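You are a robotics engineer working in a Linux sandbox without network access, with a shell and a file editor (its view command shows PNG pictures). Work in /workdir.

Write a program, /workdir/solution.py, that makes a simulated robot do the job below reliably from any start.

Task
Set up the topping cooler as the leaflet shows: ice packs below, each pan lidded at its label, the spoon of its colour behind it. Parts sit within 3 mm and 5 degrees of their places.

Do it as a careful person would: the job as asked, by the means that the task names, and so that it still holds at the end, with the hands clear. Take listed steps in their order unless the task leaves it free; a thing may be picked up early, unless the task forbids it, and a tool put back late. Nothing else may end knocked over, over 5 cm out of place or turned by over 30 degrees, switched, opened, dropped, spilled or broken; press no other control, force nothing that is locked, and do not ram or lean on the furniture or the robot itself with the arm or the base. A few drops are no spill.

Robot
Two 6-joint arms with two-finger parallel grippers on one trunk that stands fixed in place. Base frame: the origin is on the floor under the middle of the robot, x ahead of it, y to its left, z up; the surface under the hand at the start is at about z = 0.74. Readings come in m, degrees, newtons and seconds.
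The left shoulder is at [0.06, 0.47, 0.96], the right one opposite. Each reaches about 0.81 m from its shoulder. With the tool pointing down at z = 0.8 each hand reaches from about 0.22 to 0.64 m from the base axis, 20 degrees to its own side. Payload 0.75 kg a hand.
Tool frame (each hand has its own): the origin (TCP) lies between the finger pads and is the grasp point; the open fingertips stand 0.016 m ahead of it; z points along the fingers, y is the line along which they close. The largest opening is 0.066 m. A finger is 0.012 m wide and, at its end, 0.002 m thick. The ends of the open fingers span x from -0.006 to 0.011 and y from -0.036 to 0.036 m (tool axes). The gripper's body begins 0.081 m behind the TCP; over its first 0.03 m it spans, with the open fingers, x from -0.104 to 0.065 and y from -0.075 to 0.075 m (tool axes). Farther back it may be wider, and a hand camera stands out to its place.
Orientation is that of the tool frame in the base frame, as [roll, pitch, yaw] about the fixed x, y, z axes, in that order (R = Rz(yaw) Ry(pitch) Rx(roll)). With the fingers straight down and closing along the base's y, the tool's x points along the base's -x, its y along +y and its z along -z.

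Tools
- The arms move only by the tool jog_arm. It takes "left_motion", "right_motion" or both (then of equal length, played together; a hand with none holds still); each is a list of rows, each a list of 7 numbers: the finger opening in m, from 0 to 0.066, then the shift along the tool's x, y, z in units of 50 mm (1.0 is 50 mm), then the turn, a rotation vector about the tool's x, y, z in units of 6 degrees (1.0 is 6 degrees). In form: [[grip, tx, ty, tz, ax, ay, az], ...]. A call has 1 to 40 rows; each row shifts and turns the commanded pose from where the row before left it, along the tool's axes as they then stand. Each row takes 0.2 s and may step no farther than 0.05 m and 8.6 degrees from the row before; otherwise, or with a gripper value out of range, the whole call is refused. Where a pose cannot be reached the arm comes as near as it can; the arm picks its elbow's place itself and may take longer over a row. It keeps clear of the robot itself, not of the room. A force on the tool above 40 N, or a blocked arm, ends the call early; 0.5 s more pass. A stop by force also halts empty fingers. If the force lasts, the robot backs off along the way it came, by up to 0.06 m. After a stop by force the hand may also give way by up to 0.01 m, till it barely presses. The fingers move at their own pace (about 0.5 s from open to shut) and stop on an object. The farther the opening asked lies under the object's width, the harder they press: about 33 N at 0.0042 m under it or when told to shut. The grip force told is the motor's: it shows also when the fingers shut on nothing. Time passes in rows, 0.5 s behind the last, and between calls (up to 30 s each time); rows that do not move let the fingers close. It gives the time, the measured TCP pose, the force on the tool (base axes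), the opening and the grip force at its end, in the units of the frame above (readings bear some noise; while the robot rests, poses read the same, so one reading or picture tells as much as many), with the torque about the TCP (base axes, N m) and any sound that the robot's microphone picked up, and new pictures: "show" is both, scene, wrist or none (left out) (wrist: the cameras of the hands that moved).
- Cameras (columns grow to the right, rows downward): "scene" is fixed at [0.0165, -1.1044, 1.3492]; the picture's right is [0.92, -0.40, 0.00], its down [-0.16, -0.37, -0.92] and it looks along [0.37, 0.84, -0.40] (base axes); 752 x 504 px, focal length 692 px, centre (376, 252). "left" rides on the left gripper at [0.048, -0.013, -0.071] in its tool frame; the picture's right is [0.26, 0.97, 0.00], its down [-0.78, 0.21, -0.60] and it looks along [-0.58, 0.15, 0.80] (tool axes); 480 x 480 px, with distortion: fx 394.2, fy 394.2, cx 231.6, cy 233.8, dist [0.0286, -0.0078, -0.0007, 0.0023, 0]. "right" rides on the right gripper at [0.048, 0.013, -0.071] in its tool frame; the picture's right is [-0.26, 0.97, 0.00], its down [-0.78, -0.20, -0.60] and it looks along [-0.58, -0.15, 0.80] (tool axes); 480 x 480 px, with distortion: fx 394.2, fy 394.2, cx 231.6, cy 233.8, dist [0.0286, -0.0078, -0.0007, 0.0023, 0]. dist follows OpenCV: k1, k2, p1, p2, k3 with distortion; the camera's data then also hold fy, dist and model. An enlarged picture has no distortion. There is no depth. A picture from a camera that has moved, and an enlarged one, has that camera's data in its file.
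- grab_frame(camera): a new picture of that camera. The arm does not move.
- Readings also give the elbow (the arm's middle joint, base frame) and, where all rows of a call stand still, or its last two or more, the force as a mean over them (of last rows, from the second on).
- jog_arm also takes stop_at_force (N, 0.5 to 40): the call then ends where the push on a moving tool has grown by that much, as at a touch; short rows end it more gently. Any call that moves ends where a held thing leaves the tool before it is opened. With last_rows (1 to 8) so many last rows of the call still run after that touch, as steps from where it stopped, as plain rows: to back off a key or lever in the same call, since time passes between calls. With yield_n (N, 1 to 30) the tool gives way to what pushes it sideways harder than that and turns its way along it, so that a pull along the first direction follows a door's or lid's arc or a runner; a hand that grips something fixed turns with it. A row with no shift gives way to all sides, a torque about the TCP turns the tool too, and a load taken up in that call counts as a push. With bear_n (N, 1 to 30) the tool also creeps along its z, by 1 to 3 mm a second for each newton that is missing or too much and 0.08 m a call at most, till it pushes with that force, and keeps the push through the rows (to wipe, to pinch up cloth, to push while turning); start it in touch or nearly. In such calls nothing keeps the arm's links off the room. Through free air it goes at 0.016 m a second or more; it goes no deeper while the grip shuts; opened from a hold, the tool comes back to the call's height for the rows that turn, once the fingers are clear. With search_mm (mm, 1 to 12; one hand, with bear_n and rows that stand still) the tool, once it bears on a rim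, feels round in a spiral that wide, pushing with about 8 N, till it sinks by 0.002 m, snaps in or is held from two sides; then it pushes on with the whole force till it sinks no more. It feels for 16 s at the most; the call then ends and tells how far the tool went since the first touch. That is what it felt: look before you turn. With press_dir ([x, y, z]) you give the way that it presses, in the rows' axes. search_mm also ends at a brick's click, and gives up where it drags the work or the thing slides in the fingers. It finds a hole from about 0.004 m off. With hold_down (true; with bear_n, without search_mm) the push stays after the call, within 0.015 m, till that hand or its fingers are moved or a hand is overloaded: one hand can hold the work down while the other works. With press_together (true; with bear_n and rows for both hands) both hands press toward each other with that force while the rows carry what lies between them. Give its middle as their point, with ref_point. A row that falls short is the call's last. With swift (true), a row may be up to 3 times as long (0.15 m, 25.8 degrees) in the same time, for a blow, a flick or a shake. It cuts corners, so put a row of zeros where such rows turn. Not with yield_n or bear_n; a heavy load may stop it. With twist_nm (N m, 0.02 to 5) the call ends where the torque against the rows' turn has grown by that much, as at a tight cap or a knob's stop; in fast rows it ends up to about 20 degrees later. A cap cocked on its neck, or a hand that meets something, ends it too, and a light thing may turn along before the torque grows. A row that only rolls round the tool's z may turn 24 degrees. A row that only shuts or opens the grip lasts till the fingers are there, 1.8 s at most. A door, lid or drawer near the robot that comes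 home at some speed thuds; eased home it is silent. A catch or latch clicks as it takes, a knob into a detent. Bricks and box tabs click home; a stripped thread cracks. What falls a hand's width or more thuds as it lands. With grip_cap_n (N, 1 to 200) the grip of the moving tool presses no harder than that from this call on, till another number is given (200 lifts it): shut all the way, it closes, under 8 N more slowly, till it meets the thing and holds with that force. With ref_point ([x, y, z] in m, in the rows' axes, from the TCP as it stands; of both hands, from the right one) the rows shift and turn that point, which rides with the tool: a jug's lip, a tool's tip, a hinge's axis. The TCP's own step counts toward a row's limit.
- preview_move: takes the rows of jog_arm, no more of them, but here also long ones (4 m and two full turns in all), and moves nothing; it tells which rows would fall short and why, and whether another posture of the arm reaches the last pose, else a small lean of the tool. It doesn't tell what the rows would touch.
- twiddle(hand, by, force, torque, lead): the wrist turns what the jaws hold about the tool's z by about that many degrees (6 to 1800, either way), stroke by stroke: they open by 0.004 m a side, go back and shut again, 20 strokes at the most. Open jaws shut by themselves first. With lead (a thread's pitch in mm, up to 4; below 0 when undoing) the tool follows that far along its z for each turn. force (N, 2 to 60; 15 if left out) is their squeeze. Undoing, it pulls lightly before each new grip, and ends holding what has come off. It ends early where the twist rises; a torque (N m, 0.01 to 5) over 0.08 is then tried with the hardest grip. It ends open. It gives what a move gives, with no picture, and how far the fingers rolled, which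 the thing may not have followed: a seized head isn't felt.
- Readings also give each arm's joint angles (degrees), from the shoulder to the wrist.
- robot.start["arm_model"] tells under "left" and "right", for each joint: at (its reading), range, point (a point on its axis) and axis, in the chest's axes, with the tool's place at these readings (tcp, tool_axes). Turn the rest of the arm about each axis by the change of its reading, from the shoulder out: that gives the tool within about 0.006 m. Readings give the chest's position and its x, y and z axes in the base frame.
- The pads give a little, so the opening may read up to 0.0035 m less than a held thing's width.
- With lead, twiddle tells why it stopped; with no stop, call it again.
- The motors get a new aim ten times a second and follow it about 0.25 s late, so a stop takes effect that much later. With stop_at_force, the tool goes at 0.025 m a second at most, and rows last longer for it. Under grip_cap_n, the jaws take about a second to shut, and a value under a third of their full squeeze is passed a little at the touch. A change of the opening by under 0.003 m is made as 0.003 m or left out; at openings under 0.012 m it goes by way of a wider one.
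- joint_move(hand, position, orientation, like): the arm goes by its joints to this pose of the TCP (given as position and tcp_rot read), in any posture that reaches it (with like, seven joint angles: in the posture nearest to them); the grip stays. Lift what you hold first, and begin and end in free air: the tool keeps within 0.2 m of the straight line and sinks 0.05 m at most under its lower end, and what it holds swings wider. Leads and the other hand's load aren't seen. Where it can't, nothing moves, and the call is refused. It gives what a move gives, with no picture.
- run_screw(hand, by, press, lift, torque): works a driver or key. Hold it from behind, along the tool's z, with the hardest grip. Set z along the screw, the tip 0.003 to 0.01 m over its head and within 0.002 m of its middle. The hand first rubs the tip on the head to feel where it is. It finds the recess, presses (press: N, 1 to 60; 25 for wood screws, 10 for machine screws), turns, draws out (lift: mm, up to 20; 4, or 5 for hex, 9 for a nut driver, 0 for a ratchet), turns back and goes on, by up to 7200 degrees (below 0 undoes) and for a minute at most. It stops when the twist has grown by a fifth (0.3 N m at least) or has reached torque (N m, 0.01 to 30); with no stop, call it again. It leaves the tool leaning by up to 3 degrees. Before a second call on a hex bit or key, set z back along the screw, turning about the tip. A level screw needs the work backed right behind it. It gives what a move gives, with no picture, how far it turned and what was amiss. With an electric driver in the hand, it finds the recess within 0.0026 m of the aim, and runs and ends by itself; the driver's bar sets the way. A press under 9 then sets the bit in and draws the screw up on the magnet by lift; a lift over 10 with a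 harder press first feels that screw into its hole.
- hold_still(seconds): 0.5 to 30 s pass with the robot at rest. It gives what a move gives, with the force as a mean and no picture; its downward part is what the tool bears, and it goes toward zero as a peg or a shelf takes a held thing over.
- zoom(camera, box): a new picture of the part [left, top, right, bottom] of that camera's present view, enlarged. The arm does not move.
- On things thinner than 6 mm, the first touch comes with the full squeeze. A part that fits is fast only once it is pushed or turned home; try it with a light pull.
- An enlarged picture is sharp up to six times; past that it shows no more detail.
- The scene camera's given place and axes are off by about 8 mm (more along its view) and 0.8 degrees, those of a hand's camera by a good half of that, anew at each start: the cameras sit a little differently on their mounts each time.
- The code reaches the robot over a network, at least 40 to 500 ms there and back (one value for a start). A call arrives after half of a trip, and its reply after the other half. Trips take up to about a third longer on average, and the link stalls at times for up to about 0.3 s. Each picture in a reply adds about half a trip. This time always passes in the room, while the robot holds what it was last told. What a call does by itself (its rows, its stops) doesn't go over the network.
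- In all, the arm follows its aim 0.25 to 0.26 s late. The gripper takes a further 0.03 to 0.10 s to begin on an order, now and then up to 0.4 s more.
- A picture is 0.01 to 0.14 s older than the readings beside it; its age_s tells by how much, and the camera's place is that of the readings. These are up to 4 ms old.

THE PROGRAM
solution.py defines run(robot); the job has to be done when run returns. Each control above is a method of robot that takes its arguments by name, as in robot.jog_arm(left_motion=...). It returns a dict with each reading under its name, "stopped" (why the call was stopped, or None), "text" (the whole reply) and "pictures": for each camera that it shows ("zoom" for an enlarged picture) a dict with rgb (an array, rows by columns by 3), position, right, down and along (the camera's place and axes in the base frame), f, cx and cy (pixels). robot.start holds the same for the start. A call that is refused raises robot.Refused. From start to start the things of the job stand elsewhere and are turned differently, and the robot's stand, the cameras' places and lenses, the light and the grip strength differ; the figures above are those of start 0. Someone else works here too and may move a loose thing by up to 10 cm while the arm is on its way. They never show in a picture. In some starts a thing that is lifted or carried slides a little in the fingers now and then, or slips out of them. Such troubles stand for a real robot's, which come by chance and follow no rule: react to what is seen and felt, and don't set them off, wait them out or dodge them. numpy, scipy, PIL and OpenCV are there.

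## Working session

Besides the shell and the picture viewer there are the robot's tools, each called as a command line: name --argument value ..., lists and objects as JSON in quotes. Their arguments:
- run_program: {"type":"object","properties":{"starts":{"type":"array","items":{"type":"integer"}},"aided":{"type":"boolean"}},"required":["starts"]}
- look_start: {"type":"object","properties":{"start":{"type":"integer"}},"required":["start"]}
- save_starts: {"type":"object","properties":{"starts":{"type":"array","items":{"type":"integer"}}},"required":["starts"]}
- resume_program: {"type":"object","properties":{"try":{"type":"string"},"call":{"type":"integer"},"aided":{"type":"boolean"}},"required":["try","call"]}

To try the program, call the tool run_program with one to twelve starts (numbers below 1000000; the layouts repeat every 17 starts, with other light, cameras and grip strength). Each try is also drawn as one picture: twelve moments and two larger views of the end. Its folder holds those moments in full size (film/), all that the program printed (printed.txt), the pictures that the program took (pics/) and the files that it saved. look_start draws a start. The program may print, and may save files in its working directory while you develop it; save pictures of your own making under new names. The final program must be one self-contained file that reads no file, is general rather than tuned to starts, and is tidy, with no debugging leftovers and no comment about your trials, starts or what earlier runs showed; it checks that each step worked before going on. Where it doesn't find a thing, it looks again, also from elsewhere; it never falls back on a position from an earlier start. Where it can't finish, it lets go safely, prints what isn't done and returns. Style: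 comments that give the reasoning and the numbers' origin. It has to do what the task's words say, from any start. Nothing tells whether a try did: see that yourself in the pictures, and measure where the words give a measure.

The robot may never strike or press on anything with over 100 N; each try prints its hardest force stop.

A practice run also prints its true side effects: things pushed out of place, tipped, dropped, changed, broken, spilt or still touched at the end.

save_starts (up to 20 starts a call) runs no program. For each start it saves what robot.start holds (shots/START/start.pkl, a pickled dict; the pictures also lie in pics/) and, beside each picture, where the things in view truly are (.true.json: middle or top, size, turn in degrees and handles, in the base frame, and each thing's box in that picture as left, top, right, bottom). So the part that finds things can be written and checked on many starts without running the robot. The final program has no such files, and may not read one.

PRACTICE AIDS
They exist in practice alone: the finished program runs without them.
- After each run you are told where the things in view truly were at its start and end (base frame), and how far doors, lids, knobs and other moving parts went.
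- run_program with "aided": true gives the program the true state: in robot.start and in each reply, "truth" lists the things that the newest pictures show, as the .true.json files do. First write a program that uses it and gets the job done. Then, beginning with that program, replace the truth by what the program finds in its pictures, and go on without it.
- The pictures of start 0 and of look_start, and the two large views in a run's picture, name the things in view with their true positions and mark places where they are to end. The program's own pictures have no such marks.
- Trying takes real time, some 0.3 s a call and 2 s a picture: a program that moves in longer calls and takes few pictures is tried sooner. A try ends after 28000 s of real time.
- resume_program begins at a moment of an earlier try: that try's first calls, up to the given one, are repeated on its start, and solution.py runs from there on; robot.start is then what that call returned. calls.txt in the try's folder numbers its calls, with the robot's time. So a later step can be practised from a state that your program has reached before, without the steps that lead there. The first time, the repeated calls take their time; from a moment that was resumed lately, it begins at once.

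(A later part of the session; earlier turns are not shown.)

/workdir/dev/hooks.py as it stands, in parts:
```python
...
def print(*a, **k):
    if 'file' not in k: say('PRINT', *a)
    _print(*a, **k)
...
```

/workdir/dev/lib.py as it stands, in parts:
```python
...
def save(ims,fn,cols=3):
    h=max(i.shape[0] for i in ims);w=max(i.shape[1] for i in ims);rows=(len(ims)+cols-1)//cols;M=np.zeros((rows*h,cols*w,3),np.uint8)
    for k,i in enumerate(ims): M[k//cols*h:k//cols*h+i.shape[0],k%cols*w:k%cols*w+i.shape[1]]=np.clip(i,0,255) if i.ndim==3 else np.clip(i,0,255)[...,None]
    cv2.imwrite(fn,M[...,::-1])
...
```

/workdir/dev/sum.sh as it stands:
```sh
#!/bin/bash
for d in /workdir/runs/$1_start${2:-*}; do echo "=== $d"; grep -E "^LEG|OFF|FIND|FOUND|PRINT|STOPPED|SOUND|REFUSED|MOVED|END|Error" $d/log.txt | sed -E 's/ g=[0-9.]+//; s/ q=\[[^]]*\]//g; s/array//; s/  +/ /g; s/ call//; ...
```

run_program --starts '[3,5,7,11,12,13]' --aided true

```text
start 3: the program ran to its end; ended at 1455 s after 815 calls; force stops 0; side effects: none; picture: runs/025_start3/film.png
truly, at the start (base frame, m): ice pack middle [0.485, 0.28, 0.75], turned -107.0 degrees; ice pack middle [0.606, 0.285, 0.75], turned -109.0 degrees; pan frame middle [0.778, 0.402, 0.746], turned 83.0 degrees; strawberry pan middle [0.487, -0.325, 0.77], turned -109.0 degrees; topping lid middle [0.665, -0.133, 0.753], turned -77.0 degrees; red topping spoon middle [0.509, 0.443, 0.81], turned -124.0 degrees; blueberry pan middle [0.528, -0.13, 0.77], turned -84.0 degrees; topping lid middle [0.69, -0.227, 0.753], turned -90.0 degrees; blue topping spoon middle [0.546, 0.418, 0.81], turned -124.0 degrees; chocolate chip pan middle [0.555, -0.227, 0.77], turned -96.0 degrees;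 topping lid middle [0.764, -0.345, 0.753], turned -95.0 degrees; brown topping spoon middle [0.472, 0.469, 0.81], turned -124.0 degrees; topping cooler middle [0.594, 0.07, 0.776], turned -90.0 degrees
truly, at the end (base frame, m): pan frame middle [0.546, 0.086, 0.804], turned 71.0 degrees; strawberry pan middle [0.573, 0.162, 0.806], turned -109.0 degrees; topping lid middle [0.52, 0.012, 0.843], turned 71.0 degrees; red topping spoon middle [0.659, 0.131, 0.821], turned -110.0 degrees; blueberry pan middle [0.545, 0.088, 0.806], turned 70.0 degrees; topping lid middle [0.546, 0.087, 0.843], turned 70.0 degrees; blue topping spoon middle [0.633, 0.057, 0.821], turned -110.0 degrees; chocolate chip pan middle [0.52, 0.013, 0.806], turned 71.0 degrees; topping lid middle [0.572, 0.162, 0.843], turned 71.0 degrees; brown topping spoon middle [0.606, -0.018, 0.821], turned -110.0 degrees; spoon drying stand middle [0.503, 0.446, 0.765], turned -124.0 degrees
the ice pack is not where it was; trying again

start 5: the program ran to its end; ended at 1890 s after 1157 calls; force stops 0; side effects: none; picture: runs/025_start5/film.png
truly, at the start (base frame, m): ice pack middle [0.416, 0.336, 0.75], turned -91.0 degrees; ice pack middle [0.527, 0.368, 0.75], turned -67.0 degrees; pan frame middle [0.749, 0.438, 0.746], turned 160.0 degrees; strawberry pan middle [0.5, -0.309, 0.77], turned -94.0 degrees; topping lid middle [0.604, -0.085, 0.753], turned -92.0 degrees; red topping spoon middle [0.419, 0.508, 0.81], turned -95.0 degrees; blueberry pan middle [0.452, -0.067, 0.77], turned -99.0 degrees; topping lid middle [0.642, -0.17, 0.753], turned -96.0 degrees; blue topping spoon middle [0.464, 0.504, 0.81], turned -95.0 degrees; chocolate chip pan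 middle [0.482, -0.186, 0.77], turned -73.0 degrees; topping lid middle [0.719, -0.289, 0.753], turned -72.0 degrees; brown topping spoon middle [0.374, 0.512, 0.81], turned -95.0 degrees; topping cooler middle [0.544, 0.12, 0.776], turned -90.0 degrees
truly, at the end (base frame, m): pan frame middle [0.53, 0.12, 0.804], turned 90.0 degrees; strawberry pan middle [0.531, 0.199, 0.806], turned -90.0 degrees; topping lid middle [0.531, 0.041, 0.843], turned 90.0 degrees; red topping spoon middle [0.622, 0.199, 0.821], turned -89.0 degrees; blueberry pan middle [0.531, 0.12, 0.806], turned -90.0 degrees; topping lid middle [0.531, 0.12, 0.843], turned 90.0 degrees; blue topping spoon middle [0.622, 0.12, 0.821], turned -90.0 degrees; chocolate chip pan middle [0.531, 0.041, 0.806], turned -90.0 degrees; topping lid middle [0.532, 0.2, 0.843], turned -90.0 degrees; brown topping spoon middle [0.622, 0.04, 0.821], turned -90.0 degrees; spoon drying stand middle [0.413, 0.508, 0.765], turned -95.0 degrees
the frame has slipped out of the fingers; trying again
the red pan has slipped out of the fingers; trying again
the left arm is at the end of its reach; trying again
the left arm is at the end of its reach; trying again
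the brown spoon is not where it was; trying again
the left arm is at the end of its reach; trying again
the left arm was stopped (stopped in row 8 (left hand): the arm was blocked; the commanded pose is now the measured one); trying again

start 7: the program ran to its end; ended at 1459 s after 879 calls; force stops 0; side effects: none; picture: runs/025_start7/film.png
truly, at the start (base frame, m): ice pack middle [0.52, 0.226, 0.75], turned 73.0 degrees; ice pack middle [0.608, 0.205, 0.75], turned -90.0 degrees; pan frame middle [0.745, 0.352, 0.746], turned -75.0 degrees; strawberry pan middle [0.412, -0.347, 0.77], turned -117.0 degrees; topping lid middle [0.622, -0.215, 0.753], turned -93.0 degrees; red topping spoon middle [0.557, 0.372, 0.81], turned -79.0 degrees; blueberry pan middle [0.478, -0.223, 0.77], turned -80.0 degrees; topping lid middle [0.692, -0.344, 0.753], turned -89.0 degrees; blue topping spoon middle [0.601, 0.38, 0.81], turned -79.0 degrees; chocolate chip pan middle [0.552, -0.368, 0.77], turned -84.0 degrees; topping lid middle [0.577, -0.474, 0.753], turned -73.0 degrees; brown topping spoon middle [0.512, 0.364, 0.81], turned -79.0 degrees; topping cooler middle [0.594, -0.03, 0.776], turned -90.0 degrees
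truly, at the end (base frame, m): pan frame middle [0.547, -0.028, 0.804], turned -76.0 degrees; strawberry pan middle [0.528, 0.048, 0.806], turned -76.0 degrees; topping lid middle [0.548, -0.029, 0.843], turned 104.0 degrees; red topping spoon middle [0.618, 0.07, 0.821], turned -76.0 degrees; blueberry pan middle [0.547, -0.028, 0.806], turned -76.0 degrees; topping lid middle [0.528, 0.048, 0.843], turned -76.0 degrees; blue topping spoon middle [0.637, -0.007, 0.821], turned -76.0 degrees; chocolate chip pan middle [0.567, -0.104, 0.806], turned 103.0 degrees; topping lid middle [0.567, -0.105, 0.843], turned -77.0 degrees; brown topping spoon middle [0.656, -0.083, 0.821], turned -76.0 degrees
the brown pan has slipped out of the fingers; trying again

start 11: the program ran to its end; ended at 1268 s after 792 calls; force stops 0; side effects: none; picture: runs/025_start11/film.png
truly, at the start (base frame, m): ice pack middle [0.439, 0.238, 0.75], turned -60.0 degrees; ice pack middle [0.551, 0.265, 0.75], turned -84.0 degrees; pan frame middle [0.734, 0.376, 0.746], turned -12.0 degrees; strawberry pan middle [0.484, -0.396, 0.77], turned -55.0 degrees; topping lid middle [0.611, -0.191, 0.753], turned -85.0 degrees; red topping spoon middle [0.467, 0.421, 0.81], turned -97.0 degrees; blueberry pan middle [0.468, -0.198, 0.77], turned -86.0 degrees; topping lid middle [0.628, -0.276, 0.753], turned -83.0 degrees; blue topping spoon middle [0.512, 0.416, 0.81], turned -97.0 degrees; chocolate chip pan middle [0.489, -0.281, 0.77], turned -86.0 degrees; topping lid middle [0.638, -0.42, 0.753], turned 112.0 degrees; brown topping spoon middle [0.423, 0.426, 0.81], turned -97.0 degrees; topping cooler middle [0.544, 0.02, 0.776], turned -90.0 degrees
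truly, at the end (base frame, m): pan frame middle [0.516, 0.032, 0.804], turned 90.0 degrees; strawberry pan middle [0.517, 0.112, 0.806], turned -90.0 degrees; topping lid middle [0.517, -0.047, 0.843], turned -90.0 degrees; red topping spoon middle [0.608, 0.111, 0.821], turned -89.0 degrees; blueberry pan middle [0.516, 0.033, 0.806], turned -90.0 degrees; topping lid middle [0.515, 0.033, 0.843], turned 90.0 degrees; blue topping spoon middle [0.608, 0.033, 0.821], turned -90.0 degrees; chocolate chip pan middle [0.518, -0.047, 0.806], turned 90.0 degrees; topping lid middle [0.517, 0.112, 0.843], turned -90.0 degrees; brown topping spoon middle [0.608, -0.044, 0.821], turned -90.0 degrees; spoon drying stand middle [0.462, 0.422, 0.765], turned -97.0 degrees
the brown pan is not where it was; trying again

start 12: the program ran to its end; ended at 2735 s after 1499 calls; force stops 0; side effects: none; picture: runs/025_start12/film.png
truly, at the start (base frame, m): ice pack middle [0.388, 0.263, 0.75], turned -68.0 degrees; ice pack middle [0.498, 0.347, 0.75], turned -76.0 degrees; pan frame middle [0.764, 0.446, 0.746], turned 76.0 degrees; strawberry pan middle [0.424, -0.28, 0.77], turned -115.0 degrees; topping lid middle [0.618, -0.069, 0.753], turned 88.0 degrees; red topping spoon middle [0.453, 0.514, 0.81], turned -69.0 degrees; blueberry pan middle [0.402, -0.082, 0.77], turned -111.0 degrees; topping lid middle [0.633, -0.159, 0.753], turned -100.0 degrees; blue topping spoon middle [0.495, 0.53, 0.81], turned -69.0 degrees; chocolate chip pan middle [0.495, -0.177, 0.77], turned -90.0 degrees; topping lid middle [0.746, -0.284, 0.753], turned -120.0 degrees; brown topping spoon middle [0.411, 0.498, 0.81], turned -69.0 degrees; topping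 cooler middle [0.544, 0.12, 0.776], turned -90.0 degrees
truly, at the end (base frame, m): pan frame middle [0.53, 0.119, 0.804], turned 90.0 degrees; strawberry pan middle [0.531, 0.198, 0.806], turned -90.0 degrees; topping lid middle [0.53, 0.04, 0.843], turned 90.0 degrees; red topping spoon middle [0.622, 0.199, 0.821], turned -90.0 degrees; blueberry pan middle [0.531, 0.12, 0.806], turned -90.0 degrees; topping lid middle [0.531, 0.121, 0.843], turned 90.0 degrees; blue topping spoon middle [0.622, 0.12, 0.821], turned -90.0 degrees; chocolate chip pan middle [0.531, 0.041, 0.806], turned 91.0 degrees; topping lid middle [0.532, 0.199, 0.843], turned 90.0 degrees; brown topping spoon middle [0.622, 0.04, 0.821], turned -90.0 degrees; spoon drying stand middle [0.449, 0.513, 0.765], turned -69.0 degrees
something is in the way of the right hand; trying again
something is in the way of the left hand; trying again
something is in the way of the left hand; trying again
something is in the way of the left hand; trying again
something is in the way of the left hand; trying again
something is in the way of the left hand; trying again
something is in the way of the left hand; trying again
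the left arm is at the end of its reach; trying again
the left arm was stopped (row 21 (row 21: the arm can't take that pose from this posture; short by 0.009 m and 3.0 degrees)); trying again

start 13: the program ran to its end; ended at 1559 s after 839 calls; force stops 0; side effects: none; picture: runs/025_start13/film.png
truly, at the start (base frame, m): ice pack middle [0.417, 0.304, 0.75], turned -50.0 degrees; ice pack middle [0.546, 0.302, 0.75], turned -77.0 degrees; pan frame middle [0.745, 0.328, 0.746], turned 105.0 degrees; strawberry pan middle [0.522, -0.307, 0.77], turned -96.0 degrees; topping lid middle [0.631, -0.136, 0.753], turned -76.0 degrees; red topping spoon middle [0.538, 0.479, 0.81], turned -56.0 degrees; blueberry pan middle [0.453, -0.137, 0.77], turned -105.0 degrees; topping lid middle [0.64, -0.227, 0.753], turned -90.0 degrees; blue topping spoon middle [0.576, 0.504, 0.81], turned -56.0 degrees; chocolate chip pan middle [0.495, -0.227, 0.77], turned -90.0 degrees; topping lid middle [0.685, -0.367, 0.753], turned -147.0 degrees; brown topping spoon middle [0.501, 0.454, 0.81], turned -56.0 degrees; topping cooler middle [0.544, 0.07, 0.776], turned -90.0 degrees
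truly, at the end (base frame, m): pan frame middle [0.513, 0.094, 0.804], turned 68.0 degrees; strawberry pan middle [0.543, 0.168, 0.806], turned -111.0 degrees; topping lid middle [0.484, 0.021, 0.843], turned -111.0 degrees; red topping spoon middle [0.628, 0.133, 0.821], turned -112.0 degrees; blueberry pan middle [0.513, 0.096, 0.806], turned -112.0 degrees; topping lid middle [0.513, 0.095, 0.843], turned -112.0 degrees; blue topping spoon middle [0.599, 0.06, 0.821], turned -113.0 degrees; chocolate chip pan middle [0.483, 0.022, 0.806], turned 69.0 degrees; topping lid middle [0.543, 0.168, 0.843], turned -112.0 degrees; brown topping spoon middle [0.57, -0.013, 0.821], turned -112.0 degrees; spoon drying stand middle [0.535, 0.477, 0.765], turned -56.0 degrees
the brown pan has slipped out of the fingers; trying again
```

```bash
cd /workdir && for s in 3 5 7 11 12 13; do echo "== $s"; grep -E "^LEG drag" runs/025_start$s/log.txt | cut -c1-130; grep OFF runs/025_start$s/log.txt | tail -12 | sed -E 's/\(array//; s/  +/ /g' | grep -E "spoon" ; grep END runs/025_start$s/log.txt; done; dev/sum.sh 025 12 | grep -v " OFF " | cut -c1-150
```

```text
== 3
LEG drag 64 [0.597 0.064 0.741] [0.007 0.02 ] -3 left c=0.3 tilt=20F q=[-32  45  69  13  50 142] {'name': 'topping cooler', 'centr
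LEG dragged 79 [0.6   0.078 0.74 ] -4.51577605525365 [([0.596, 0.083, 0.776], -94.0, 0), ([0.869, -0.008, 0.873], -87.0, 0)]
LEG drag 104 [0.6   0.078 0.741] [-0.041  0.001] -14 right c=0.6 tilt=30F q=[  50   56   51  -28   58 -114] {'name': 'topping cool
LEG dragged 119 [0.564 0.078 0.74 ] -19.664981637491817 [([0.559, 0.083, 0.776], -110.0, 0), ([0.869, -0.008, 0.873], -87.0, 0)]
 OFF left brown spoon [1.7 0.1 0.1] 2.4 TRUE ([2.8, 0.2, 0. ]), 0.0, 2)
 OFF left blue spoon [ 2. 0.3 -0.1] 2.5 TRUE ([2.5, 0.9, 0. ]), 0.0, 2)
 OFF left red spoon [ 1.9 -0.7 0. ] 2.4 TRUE ([1.7, 0.3, 0. ]), 0.0, 2)
END 815 1455.2 1393.8923697471619
== 5
 OFF left brown spoon [ 2.3 -0.8 -0. ] 2.6 TRUE ([ 2.1, -1. , 0. ]), 0.0, 3)
 OFF left blue spoon [ 2.3 0.1 -0.2] 2.8 TRUE ([2.1, 0. , 0. ]), 0.0, 3)
 OFF left red spoon [ 2. 0.1 -0.2] 3.0 TRUE ([2.1, 0. , 0. ]), 1.0, 2)
END 1157 1889.7 1765.3990278244019
== 7
LEG drag 86 [ 0.595 -0.024  0.741] [-0.038 -0.001] 13 left c=0.3 tilt=20F q=[-42  49  61  16  56 130] {'name': 'topping cooler', '
LEG dragged 101 [ 0.564 -0.019  0.74 ] 14.30636433787219 [([0.562, -0.025, 0.776], -76.0, 0), ([0.87, -0.085, 0.873], -88.0, 0)]
 OFF left brown spoon [ 2.5 -0.2 -0.7] 3.8 TRUE ([ 1.3, -0. , 0. ]), 0.0, 3)
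 OFF left blue spoon [ 2.3 -0.3 -0.2] 2.9 TRUE ([ 1.2, -0.7, 0. ]), 0.0, 3)
 OFF left red spoon [ 2.6 -0. 0.1] 3.2 TRUE ([ 1.4, -0.4, 0. ]), 0.0, 3)
END 879 1459.3 1427.9231441020966
== 11
LEG drag 64 [0.55  0.017 0.742] [-0.013  0.015] 0 left c=0.3 tilt=10F q=[ -39   42   72   -9   59 -124] {'name': 'topping cooler',
LEG dragged 71 [0.538 0.029 0.74 ] -0.05214190928380178 [([0.53, 0.032, 0.776], -90.0, 0), ([0.815, -0.067, 0.873], -92.0, 0)]
 OFF left brown spoon [ 2.6 1.4 -0.3] 3.5 TRUE ([2.1, 2. , 0. ]), 0.0, 3)
 OFF left blue spoon [ 2.5 -0. -0.1] 3.1 TRUE ([2.1, 0. , 0. ]), 0.0, 3)
 OFF left red spoon [ 2.2 -0.7 0. ] 2.8 TRUE ([ 2.1, -1. , 0. ]), 1.0, 3)
END 792 1268.0 1328.590768814087
== 12
 OFF left brown spoon [ 2.1 -0.2 -0.1] 2.9 TRUE ([ 2.1, -1. , 0. ]), 0.0, 3)
 OFF left blue spoon [ 2. 0.9 -0.2] 2.2 TRUE ([2.1, 0. , 0. ]), 0.0, 2)
 OFF left red spoon [ 2.2 0.6 -0.7] 2.6 TRUE ([2.1, 0. , 0. ]), 0.0, 3)
END 1499 2734.5 2989.8598823547363
== 13
LEG drag 64 [0.542 0.078 0.741] [-0.029  0.022] -13 right c=0.3 tilt=20F q=[  50   50   60  -18   58 -123] {'name': 'topping coole
LEG dragged 79 [0.512 0.101 0.74 ] -14.533541421664946 [([0.518, 0.09, 0.776], -107.0, 0), ([0.827, -0.057, 0.873], -91.0, 0)]
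LEG drag 98 [0.517 0.096 0.74 ] [ 0.013 -0.001] -4 left c=0.3 tilt=10F q=[-27  47  65  -2  79 -11] {'name': 'topping cooler', 'cen
LEG dragged 103 [0.526 0.094 0.74 ] -21.12313986551354 [([0.527, 0.089, 0.776], -112.0, 0), ([0.827, -0.057, 0.873], -91.0, 0)]
 OFF left brown spoon [ 2.5 0.6 -0.6] 2.6 TRUE ([2.2, 0.5, 0. ]), 0.0, 3)
 OFF left blue spoon [ 2.2 -0.4 -0.4] 3.0 TRUE ([1.7, 0.1, 0. ]), -1.0, 3)
 OFF left red spoon [ 2.3 -0.3 -0.1] 2.8 TRUE ([ 1.3, -0.4, 0. ]), 0.0, 3)
END 839 1558.8 1471.651751756668
=== /workdir/runs/025_start12
LEG 50 t=141 ice pack left at [0.396 0.262] c=0.5 30F -> seat [0.535 0.061] c=0.4 30F (3s)
LEG 88 t=216 ice pack left at [0.532 0.062] c=3.3 20F -> seat [0.535 0.062] c=0.5 20F (5s)
LEG 142 t=297 ice pack left at [0.506 0.346] c=0.3 10F -> seat [0.536 0.179] c=0.3 10F (1s)
LEG 174 t=351 frame left at [0.773 0.445] c=0.8 40F -> seat [0.535 0.12] c=0.7 40F (1s)
LEG 213 t=433 brown pan right at [ 0.5 -0.177] c=0.3 10F -> spot [0.3 0.] c=0.3 10F (0s)
LEG 234 t=479 brown pan left at [0.304 0.003] c=0.4 30F -> seat [0.535 0.041] c=0.5 30F (0s)
LEG 280 t=570 blue pan left at [ 0.407 -0.082] c=0.5 30F -> seat [0.535 0.12] c=0.4 30F (0s)
LEG 322 t=648 red pan right at [ 0.429 -0.28] c=0.3 10F -> spot [0.3 0.] c=0.3 10F (0s)
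LEG 342 t=691 red pan left at [ 0.301 -0.] c=0.3 10F -> seat [0.536 0.2] c=0.3 10F (0s)
LEG 381 t=768 lid right at [ 0.623 -0.07] c=6.2 50F -> seat [0.535 0.041 0.831] c=2.1 50F (1s)
PRINT something is in the way of the right hand; trying again
LEG 463 t=906 lid right at [ 0.639 -0.16] c=0.7 30F -> spot [0.3 0.] c=0.5 30F (0s)
LEG 489 t=968 lid left at [ 0.3 -0.001] c=0.3 10F -> seat [0.535 0.12 0.832] c=0.3 10F (1s)
PRINT something is in the way of the left hand; trying again
PRINT something is in the way of the left hand; trying again
LEG 577 t=1116 lid left at [0.301 0.] c=0.3 20F -> seat [0.535 0.12 0.832] c=0.3 20F (1s)
PRINT something is in the way of the left hand; trying again
PRINT something is in the way of the left hand; trying again
LEG 670 t=1274 lid left at [0.299 0.] c=0.7 10 -> seat [0.535 0.119 0.832] c=0.8 10 (1s)
PRINT something is in the way of the left hand; trying again
PRINT something is in the way of the left hand; trying again
LEG 757 t=1407 lid left at [0.299 0.001] c=0.3 20F -> seat [0.535 0.119 0.832] c=0.3 20F (1s)
PRINT the left arm is at the end of its reach; trying again
LEG 845 t=1550 lid left at [0.536 0.119 0.836] c=0.5 31F -> seat [0.535 0.119 0.832] c=0.4 30F (0s)
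LEG 896 t=1638 lid left at [0.535 0.119 0.836] c=0.6 31F -> seat [0.535 0.119 0.832] c=0.9 30F (0s)
LEG 932 t=1703 lid left at [0.537 0.119 0.836] c=0.8 42F -> seat [0.535 0.119 0.832] c=0.7 40F (0s)
LEG 968 t=1768 lid left at [0.536 0.118 0.836] c=0.5 31F -> seat [0.535 0.119 0.832] c=1.4 30F (0s)
LEG 1005 t=1835 lid left at [0.535 0.118 0.836] c=1.0 32F -> seat [0.535 0.119 0.832] c=0.9 30F (0s)
LEG 1047 t=1905 lid left at [0.535 0.118 0.836] c=1.1 23 -> seat [0.535 0.119 0.832] c=1.1 20 (0s)
LEG 1080 t=1956 lid left at [0.536 0.118 0.836] c=1.4 23F -> seat [0.535 0.119 0.832] c=1.0 20F (0s)
LEG 1115 t=2019 lid left at [0.535 0.119 0.836] c=1.0 32F -> seat [0.535 0.119 0.832] c=1.4 30F (0s)
PRINT the left arm was stopped (row 21 (row 21: the arm can't take that pose from this posture; short by 0.009 m and 3.0 degrees)); trying again
LEG 1119 t=2032 lid left at [0.535 0.119 0.836] c=1.3 52F -> seat [0.535 0.119 0.832] c=1.2 50F (0s)
LEG 1158 t=2107 lid left at [0.536 0.118 0.835] c=0.6 35F -> seat [0.535 0.119 0.832] c=0.4 30F (0s)
LEG 1204 t=2171 lid left at [0.537 0.119 0.836] c=0.8 41F -> seat [0.536 0.119 0.832] c=1.2 40F (0s)
LEG 1244 t=2242 lid left at [0.548 0.046 0.839] c=1.5 44F -> seat [0.536 0.039 0.831] c=1.2 50F (0s)
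LEG 1287 t=2317 lid right at [ 0.753 -0.286] c=5.5 40F -> spot [0.3 0.] c=0.7 40F (1s)
LEG 1312 t=2378 lid left at [0.301 0.] c=0.4 0F -> seat [0.536 0.198 0.832] c=0.4 0 (1s)
LEG 1347 t=2445 brown spoon left at [0.413 0.495] c=1.4 55F -> seat [0.626 0.04] c=3.9 58F (0s)
LEG 1399 t=2539 blue spoon left at [0.497 0.527] c=1.9 45F -> seat [0.626 0.119] c=1.1 48F (0s)
LEG 1449 t=2627 red spoon left at [0.454 0.511] c=1.3 25 -> seat [0.626 0.198] c=1.5 28 (0s)
END 1499 2734.5 2989.8598823547363
```

View /workdir/runs/025_start12/film.png

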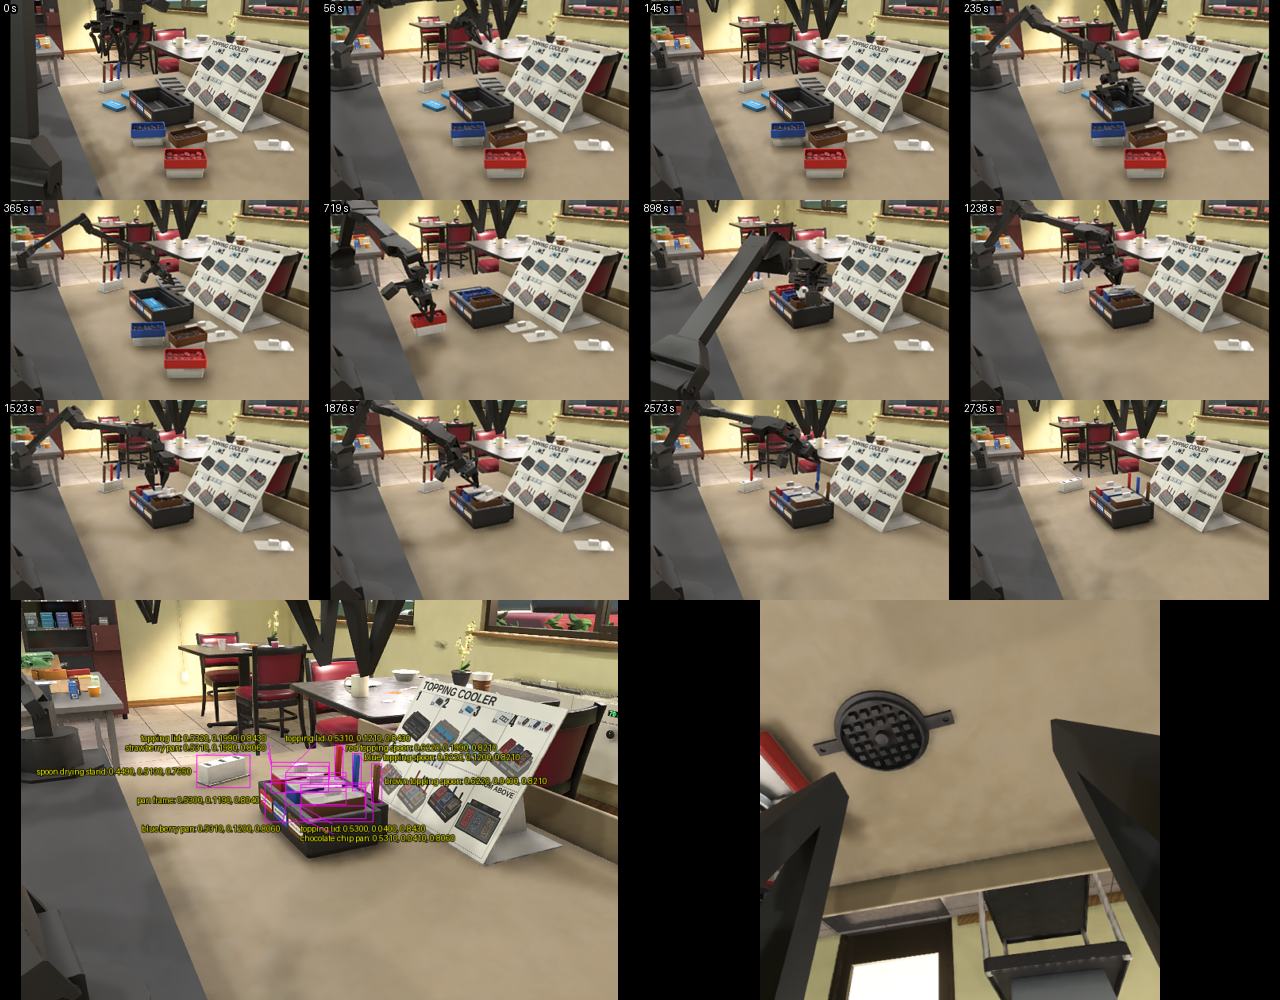

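```bash
cd /workdir && sed -n '/^LEG call 381/,/^LEG call 577/p' runs/025_start12/log.txt | grep -v -E "picture|move|see (cooler|frame|ice|.* pan)|off .* (ice|frame|pan)" | sed -E 's/\(array//; s/  +/ /g' | cut -c1-150 | head -90
```

```text
LEG call 381 t=768 lid right g=1.5 at [ 0.623 -0.07 0.74 ] c=6.2 tilt=50F q=[27 62 59 63 31 96] -> seat [0.535 0.041 0.831] c=2.1 tilt=50F q=[ 36 62 4
 see lid True r103:0.77 [-1.3 -0.7 -0. 0.1 -0.1 0. ]
 settle 387 [16.9 2.8 1.6] [-0.1 -0. 0.1 0. -0.1 0. ]
 see lid True r126:0.79 [-0.2 -0.3 -0. 0.1 -0.1 -0. ]
 settle 388 [1.1] [-0.1 -0. 0.1 0. -0.1 0. ]
 settle 389 [6.3 1.4] [-0.1 0.1 -0.2 0.1 0. 0.2]
 settle 390 [6.2 1.1] [-0.1 0.3 -0.4 -0.1 0.2 0.3]
 see lid True r163:0.81 [-0. -0.1 -0. 0. -0.1 -0. ]
 settle 391 [1.1] [-0.1 0.3 -0.4 -0.1 0.2 0.3]
 see lid False r144:0.12 r152:0.12 r149:0.12 [0. 0. 0. 0. 0. 0.]
 see lid True r151:0.47 [ 3.3 1.9 0.9 1.9 -8.2 18.2]
leg call 394 t=800 lid right g=0.0 at [ 0.625 -0.071 0.771] c=0.0 tilt=50F q=[27 58 62 61 32 97] -> seat [0.535 0.041 0.831] c=1.1 tilt=48F q=[ 39 55 
 see lid True r156:0.27 s26:0.39 s26:0.39 r158:0.25 r156:0.30 s26:0.54 s26:0.54 r161:0.31 r157:0.31 s21:0.46 s26:0.63 r163:0.30 [-0.3 0.1 0.1 -0.7 1.3
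 settle 398 [6.1 1.7] [-0.3 0.5 -0.9 -0. 0.4 0.3]
 settle 401 [4.3 3.7 2. 0.6] [-0.2 0.7 -0.9 -0.2 0.6 0.4]
 see lid True r134:0.05 s29:0.13 s29:0.13 r134:0.05 r108:0.29 s24:0.50 s24:0.50 r137:0.21 r98:0.32 s28:0.53 s32:0.48 r135:0.24 [ 1.3 2.6 4.7 2.4 -0.4 
 settle 416 [10.4 7.4 7.1 7. 6.4 6.2 2.6 2.6 2.6 2.5 2.5 2.3 2.3 2.3] [-0.2 1.6 0.1 -0.7 0.9 0.2]
 settle 420 [5.2 5.3 5.4 6.1 6.1] [-0.2 2.3 0.8 -0.8 0.6 0.3]
 settle 423 [6.1 6.3 6.5 6.1] [-0.2 2.8 1.2 -1.3 0.9 0.5]
PRINT something is in the way of the right hand; trying again
leg call 427 t=855 lid right g=0.0 at [0.524 0.021 0.858] c=0.0 tilt=38F q=[ 39 53 47 31 55 137] -> seat [0.534 0.04 0.831] c=5.0 tilt=46F q=[ 39 54 5
 see lid True r134:0.23 s30:0.34 s30:0.34 r134:0.24 r133:0.23 s30:0.45 s30:0.45 r138:0.18 r135:0.31 s34:0.37 s28:0.44 r99:0.30 [-1.3 -4.3 -5.3 -1.8 -0
 settle 435 [15.7 7.2 5.8 2.9 2.9 1.2] [-0.2 0.3 -0.2 0.1 0.2 0. ]
 settle 440 [5.3 2.4 2. 1.5 1.5 1.2] [-0. -0. 0.1 0.1 -0.2 0. ]
 see lid True r106:0.26 s32:0.16 s32:0.16 r106:0.26 r107:0.37 s37:0.41 s34:0.57 r100:0.31 r108:0.38 s37:0.41 s34:0.57 r100:0.32 [-1.5 -1.9 -0.2 2.9 -0
 settle 443 [15.2 1.1] [-0.1 0.1 -0. 0.1 -0.1 0. ]
 settle 444 [3.9 0.5] [-0.1 0.1 -0.1 0.1 -0. -0.1]
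 settle 444 [0.5] [-0.1 0.1 -0.1 0.1 -0. -0.1]
 see lid True r105:0.09 s31:0.16 s31:0.16 r105:0.09 r104:0.25 s27:0.54 s27:0.54 r44:0.32 r62:0.23 s29:0.55 s29:0.55 r187:0.06 [-1.5 -1.2 -6.4 -3.7 1.1
 settle 447 [5.6 1.7] [-0.1 0.4 -0.4 0.1 0.1 0. ]
 settle 448 [1.7 0.9] [-0.1 0.4 -0.5 -0. 0.2 0. ]
 see lid True r101:0.15 s34:0.30 s34:0.30 r105:0.14 r93:0.26 s33:0.49 s33:0.49 r79:0.29 r80:0.43 s33:0.53 s34:0.50 r79:0.38 [-1.7 -8.9 6.8 4.4 -0.5 0.
 settle 451 [11.8 1.6] [-0.1 0.2 -0.2 0.1 0.1 -0. ]
 settle 453 [1.6 1.1 0.6] [-0.1 0.2 -0. 0.3 -0. -0.3]
 see lid True r74:0.06 s28:0.16 s28:0.16 r74:0.06 r68:0.44 s29:0.48 s28:0.40 r67:0.44 r77:0.47 s30:0.46 s28:0.44 r68:0.45 [-2. -5. -3.5 -2.8 0.3 -0.6]
 settle 456 [7.8 0.9] [-0.2 0.1 0.1 0.4 -0.1 -0.2]
 see lid True s83:0.34 r84:0.17 r83:0.24 s83:0.34 s81:0.42 r88:0.20 r82:0.33 s78:0.17 s69:0.36 r86:0.08 r86:0.40 s85:0.16 [ 0.5 -0.5 -0. 0. -0. -0.4]
 OFF right lid [-0.1 -0.1 -0. ] 0.2 TRUE ([12., 44., 6.]), -18.0, 0)
LEG call 463 t=906 lid right g=0.0 at [ 0.639 -0.16 0.739] c=0.7 tilt=30F q=[ 35 62 48 -27 51 -121] -> spot [0.3 0. 0.74] c=0.5 tilt=30F q=[ 56 37 100
 see lid True r107:0.72 [-2.1 0.4 0.8 -0.1 -0.2 0.1]
 settle 469 [15.6 2.5 1.2] [-0.2 -0. 0.3 0.1 -0.1 -0.3]
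 see lid True r120:0.73 [-0.2 -0.3 0.1 0. -0.1 0. ]
 settle 474 [2.6 2.7 1.8 2.7 1.2] [-0.2 0. 0.1 0. -0.1 -0.3]
 settle 475 [5.7 0.6] [-0.1 -0. 0.1 -0.1 -0.1 -0.3]
 settle 476 [5.7 0.5] [-0.1 -0.1 0.3 -0.3 -0.2 -0.2]
 see lid True r136:0.73 [-0. 0. -0. 0.1 -0. -0. ]
 settle 477 [0.7] [-0.1 -0.1 0.3 -0.3 -0.2 -0.2]
 see lid True r88:0.73 [-0.3 -0. -0.9 0.1 -0.1 0. ]
leg call 480 t=940 lid right g=0.0 at [ 0.636 -0.16 0.769] c=0.0 tilt=30F q=[ 35 59 49 -27 53 -122] -> spot [0.3 0. 0.74] c=0.5 tilt=30F q=[ 56 37 100
 see lid True r89:0.49 r86:0.74 [-0.5 0.3 -3.7 0.4 1.4 0.4]
 settle 484 [8.4 1.7] [-0.1 0. -0. -0.4 -0. 0.3]
 settle 485 [5.7 1.3] [-0.1 -0. -0.1 -0.4 0. 0.5]
 see lid True r99:0.77 [ 0.2 0.1 -0.2 -0. -0. 0. ]
LEG call 489 t=968 lid left g=0.0 at [ 0.3 -0.001 0.74 ] c=0.3 tilt=10F q=[-65 57 54 4 78 24] -> seat [0.535 0.12 0.832] c=0.3 tilt=10F q=[-39 48 52 7
 see lid True l89:0.72 [-1.4 -0.9 -0.7 0. -0. 0.1]
 settle 494 [17.3 1.5] [-0. -0.3 0.4 0. -0.1 0. ]
 see lid True l100:0.67 l100:0.67 [ 0.1 -0.1 0.1 -0. 0. -0.1]
 settle 496 [1.8 1.5] [-0. -0.3 0.5 0.1 -0.1 0. ]
 settle 497 [6.4 1. ] [-0. -0.3 0.5 0.1 -0.2 -0. ]
 settle 498 [6.7 0.4] [ 0. -0.2 0.4 0.1 -0.1 -0.1]
 see lid True l110:0.72 [-0. 0. 0.2 -0. -0. -0. ]
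 settle 499 [0.6] [ 0. -0.2 0.4 0.1 -0.1 -0.1]
 see lid True l80:0.72 [ 0.1 -0.1 0.2 -0. -0.2 0.2]
leg call 502 t=997 lid left g=0.0 at [ 0.301 -0.003 0.773] c=0.0 tilt=10F q=[-65 54 52 4 82 24] -> seat [0.535 0.12 0.832] c=0.3 tilt=10F q=[-39 49 52
 see lid False l62:0.13 [0. 0. 0. 0. 0. 0.]
 see lid True l80:0.70 s69:0.46 s69:0.51 l80:0.70 l80:0.70 s69:0.51 s70:0.49 l80:0.70 l80:0.70 s69:0.46 s70:0.56 l79:0.69 [ 0.1 -0.1 0.1 -0.3 -0.2 0.1
 settle 507 [4.3 2.9 1.5] [-0.1 -0.2 0.1 0.2 0.1 -0.2]
 settle 511 [5. 3. 3. 2.9 2.7] [-0.1 0.3 0.3 0.3 -0.1 -0.3]
 see lid False l54:0.13 [0. 0. 0. 0. 0. 0.]
 see lid True l80:0.73 s69:0.55 s70:0.55 l80:0.73 l80:0.74 s69:0.52 s70:0.60 l80:0.74 l79:0.71 s68:0.64 s69:0.55 l79:0.71 [ 0. -0.2 0.1 -0.4 -0.3 -0.2
 settle 525 [2.8 3.5 3.5 3.4 3.3 3.3 3.2 3.1 3. 2.9 2.8 2.8 2.7] [-0.2 1.3 0.6 0. 0.1 -0.2]
 settle 529 [5.5 4.9 4. 4. 4.2] [-0.4 1.8 0.9 -0.2 -0.1 -0. ]
 settle 531 [4.2 4.1 4.2] [-0.6 2. 1.1 -0.3 -0.1 0.1]
PRINT something is in the way of the left hand; trying again
leg call 532 t=1047 lid left g=0.0 at [0.534 0.12 0.853] c=0.0 tilt=9F q=[-39 49 46 7 79 140] -> seat [0.535 0.12 0.832] c=4.4 tilt=9F q=[-39 49 50 7 
 see lid False l51:0.13 [0. 0. 0. 0. 0. 0.]
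 see lid True l78:0.60 s67:0.36 s67:0.55 l79:0.57 l80:0.74 s67:0.57 s67:0.57 l80:0.74 l80:0.74 s67:0.58 s67:0.57 l80:0.74 [ 0.9 -0.3 3.3 -1.1 -3.6 -0.
 settle 539 [4.6 3.8 3.7 3.8 3.4] [ 0. 0.4 0.3 0.2 -0. -0.2]
 settle 543 [4.4 4.4 4.4 4.3 4.3] [ 0. 1. 0.5 0.1 0.1 -0.2]
 see lid False l50:0.20 [0. 0. 0. 0. 0. 0.]
 see lid True l80:0.69 s66:0.54 s66:0.54 l80:0.69 l80:0.72 s66:0.55 s67:0.54 l80:0.72 l80:0.72 s66:0.68 [ 0.2 -0.2 0.1 -0.9 -0.5 0. ]
 settle 557 [3.7 5. 4.9 4.8 4.6 4.7 4. 3.4 3.4 3.4 3.4 3.4 3.4] [-0.2 1.8 1.2 0.1 0.1 0. ]
 settle 561 [5.9 6.1 6.1 6.2 6.3] [-0.5 3. 1.3 -0. -0.2 0. ]
 settle 564 [6.3 6.6 6.7 6.5] [-0.6 3. 1.7 -0.2 -0.2 0.1]
PRINT something is in the way of the left hand; trying again
leg call 565 t=1094 lid left g=0.0 at [0.533 0.12 0.858] c=0.0 tilt=6F q=[-39 55 36 6 88 142] -> spot [0.3 0. 0.74] c=1.8 tilt=6F q=[-66 49 70 7 61 11
 see lid True l79:0.39 l78:0.68 [ 1.3 0. 0.1 -0.1 -6.6 -0.3]
 settle 571 [17.4 8.4 3.1 2.5 1.3] [ 0. 0.4 -0.1 0.2 0.2 -0. ]
 settle 573 [5.3 2.3 1. ] [-0. 0.4 -0.2 0.1 0.3 -0.1]
 see lid True l97:0.82 [ 0.3 -0.2 -0.3 0. 0.1 -0. ]
```

```bash
cd /workdir && ls runs/025_start12/ov | sed -n '/039/,/0464/p' | tr '\n' ' '; cd dev; python - <<'E'
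from lib import *
ims=[]
for n in (391,394,396,397,402,403,461,462):
    im=cv2.imread(f'/workdir/runs/025_start12/ov/{n:04d}.jpg')
    if im is None: print('no',n);continue
    im=im[...,::-1].copy()
    if im.shape[1]>480: im=cv2.resize(im,(716,480))[:,118:598].copy()
    cv2.putText(im,str(n),(5,20),0,.6,(255,255,0),2);ims.append(im)
save(ims,'m0.png',4)
E
```

```text
0391.jpg 0394.jpg 0396.jpg 0397.jpg 0402.jpg 0403.jpg 0429.jpg 0430.jpg 0441.jpg 0442.jpg 0445.jpg 0446.jpg 0449.jpg 0450.jpg 0454.jpg 0455.jpg 0462.jpg 0463.jpg 0467.jpg 0470.jpg 0477.jpg 0480.jpg 0483.jpg 0489.jpg 0493.jpg 0495.jpg 0499.jpg 0502.jpg 0504.jpg 0505.jpg 0512.jpg 0513.jpg 0534.jpg 0535.jpg 0544.jpg 0545.jpg 0567.jpg 0577.jpg 0580.jpg 0582.jpg 0591.jpg 0595.jpg 0598.jpg 0599.jpg 0605.jpg 0606.jpg 0627.jpg 0628.jpg 0637.jpg 0638.jpg 0661.jpg 0670.jpg 0673.jpg 0675.jpg 0680.jpg 0683.jpg 0685.jpg 0686.jpg 0692.jpg 0693.jpg 0715.jpg 0716.jpg 0727.jpg 0728.jpg 0749.jpg 0757.jpg 0760.jpg 0762.jpg 0765.jpg 0768.jpg 0770.jpg 0771.jpg 0777.jpg 0778.jpg 0800.jpg 0801.jpg 0808.jpg 0809.jpg 0813.jpg 0814.jpg 0821.jpg 0822.jpg 0832.jpg 0833.jpg 0837.jpg 0838.jpg 0844.jpg 0845.jpg 0849.jpg 0850.jpg 0852.jpg 0853.jpg 0860.jpg 0861.jpg 0864.jpg 0866.jpg 0867.jpg 0872.jpg 0873.jpg 0882.jpg 0883.jpg 0887.jpg 0888.jpg 0895.jpg 0896.jpg 0900.jpg 0901.jpg 0904.jpg 0905.jpg 0909.jpg 0910.jpg 0914.jpg 0916.jpg 0917.jpg 0920.jpg 0921.jpg 0923.jpg 0924.jpg 0931.jpg 0932.jpg 0936.jpg 0937.jpg 0939.jpg 0940.jpg 0945.jpg 0946.jpg 0949.jpg 0951.jpg 0952.jpg 0956.jpg 0957.jpg 0959.jpg 0960.jpg 0967.jpg 0968.jpg 0972.jpg 0973.jpg 0975.jpg 0976.jpg 0979.jpg 0980.jpg 0983.jpg 0985.jpg 0986.jpg 0990.jpg 0991.jpg 0996.jpg 0997.jpg 1004.jpg 1005.jpg 1008.jpg 1009.jpg 1011.jpg 1012.jpg 1018.jpg 1019.jpg 1022.jpg 1024.jpg 1025.jpg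 1031.jpg 1032.jpg 1039.jpg 1040.jpg 1046.jpg 1047.jpg 1050.jpg 1051.jpg 1054.jpg 1055.jpg 1058.jpg 1059.jpg 1062.jpg 1064.jpg 1065.jpg 1068.jpg 1069.jpg 1072.jpg 1073.jpg 1079.jpg 1080.jpg 1083.jpg 1084.jpg 1086.jpg 1087.jpg 1093.jpg 1094.jpg 1097.jpg 1099.jpg 1100.jpg 1104.jpg 1105.jpg 1107.jpg 1108.jpg 1114.jpg 1115.jpg 1124.jpg 1125.jpg 1128.jpg 1129.jpg 1132.jpg 1133.jpg 1136.jpg 1138.jpg 1139.jpg 1142.jpg 1143.jpg 1149.jpg 1150.jpg 1157.jpg 1158.jpg 1161.jpg 1162.jpg 1164.jpg 1165.jpg 1168.jpg 1169.jpg 1172.jpg 1174.jpg 1175.jpg 1180.jpg 1181.jpg 1191.jpg 1192.jpg 1196.jpg 1197.jpg 1203.jpg 1204.jpg 1208.jpg 1209.jpg 1212.jpg 1213.jpg 1220.jpg 1221.jpg 1224.jpg 1226.jpg 1227.jpg 1230.jpg 1231.jpg 1235.jpg 1236.jpg 1243.jpg 1244.jpg 1248.jpg 1249.jpg 1251.jpg 1252.jpg 1259.jpg 1260.jpg 1264.jpg 1266.jpg 1267.jpg 1271.jpg 1272.jpg 1275.jpg 1276.jpg 1278.jpg 1279.jpg 1286.jpg 1287.jpg 1291.jpg 1293.jpg 1300.jpg 1303.jpg 1306.jpg 1312.jpg 1316.jpg 1318.jpg 1321.jpg 1325.jpg 1327.jpg 1328.jpg 1331.jpg 1332.jpg 1339.jpg 1340.jpg 1346.jpg 1347.jpg 1351.jpg 1354.jpg 1357.jpg 1361.jpg 1363.jpg 1364.jpg 1367.jpg 1368.jpg 1376.jpg 1377.jpg 1383.jpg 1384.jpg 1389.jpg 1390.jpg 1398.jpg 1399.jpg 1402.jpg 1404.jpg 1407.jpg 1410.jpg 1412.jpg 1413.jpg 1417.jpg 1418.jpg 1429.jpg 1430.jpg 1432.jpg 1433.jpg 1439.jpg 1440.jpg 1448.jpg 1449.jpg 1452.jpg 1454.jpg 1458.jpg 1462.jpg 1464.jpg 1465.jpg 1471.jpg 1472.jpg 1479.jpg 1480.jpg 1488.jpg 1489.jpg 1493.jpg 1494.jpg 1497.jpg 1498.jpg no 461[ WARN:0@0.261] global loadsave.cpp:275 findDecoder imread_('/workdir/runs/025_start12/ov/0461.jpg'): can't open/read file: check file path/integrity
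```

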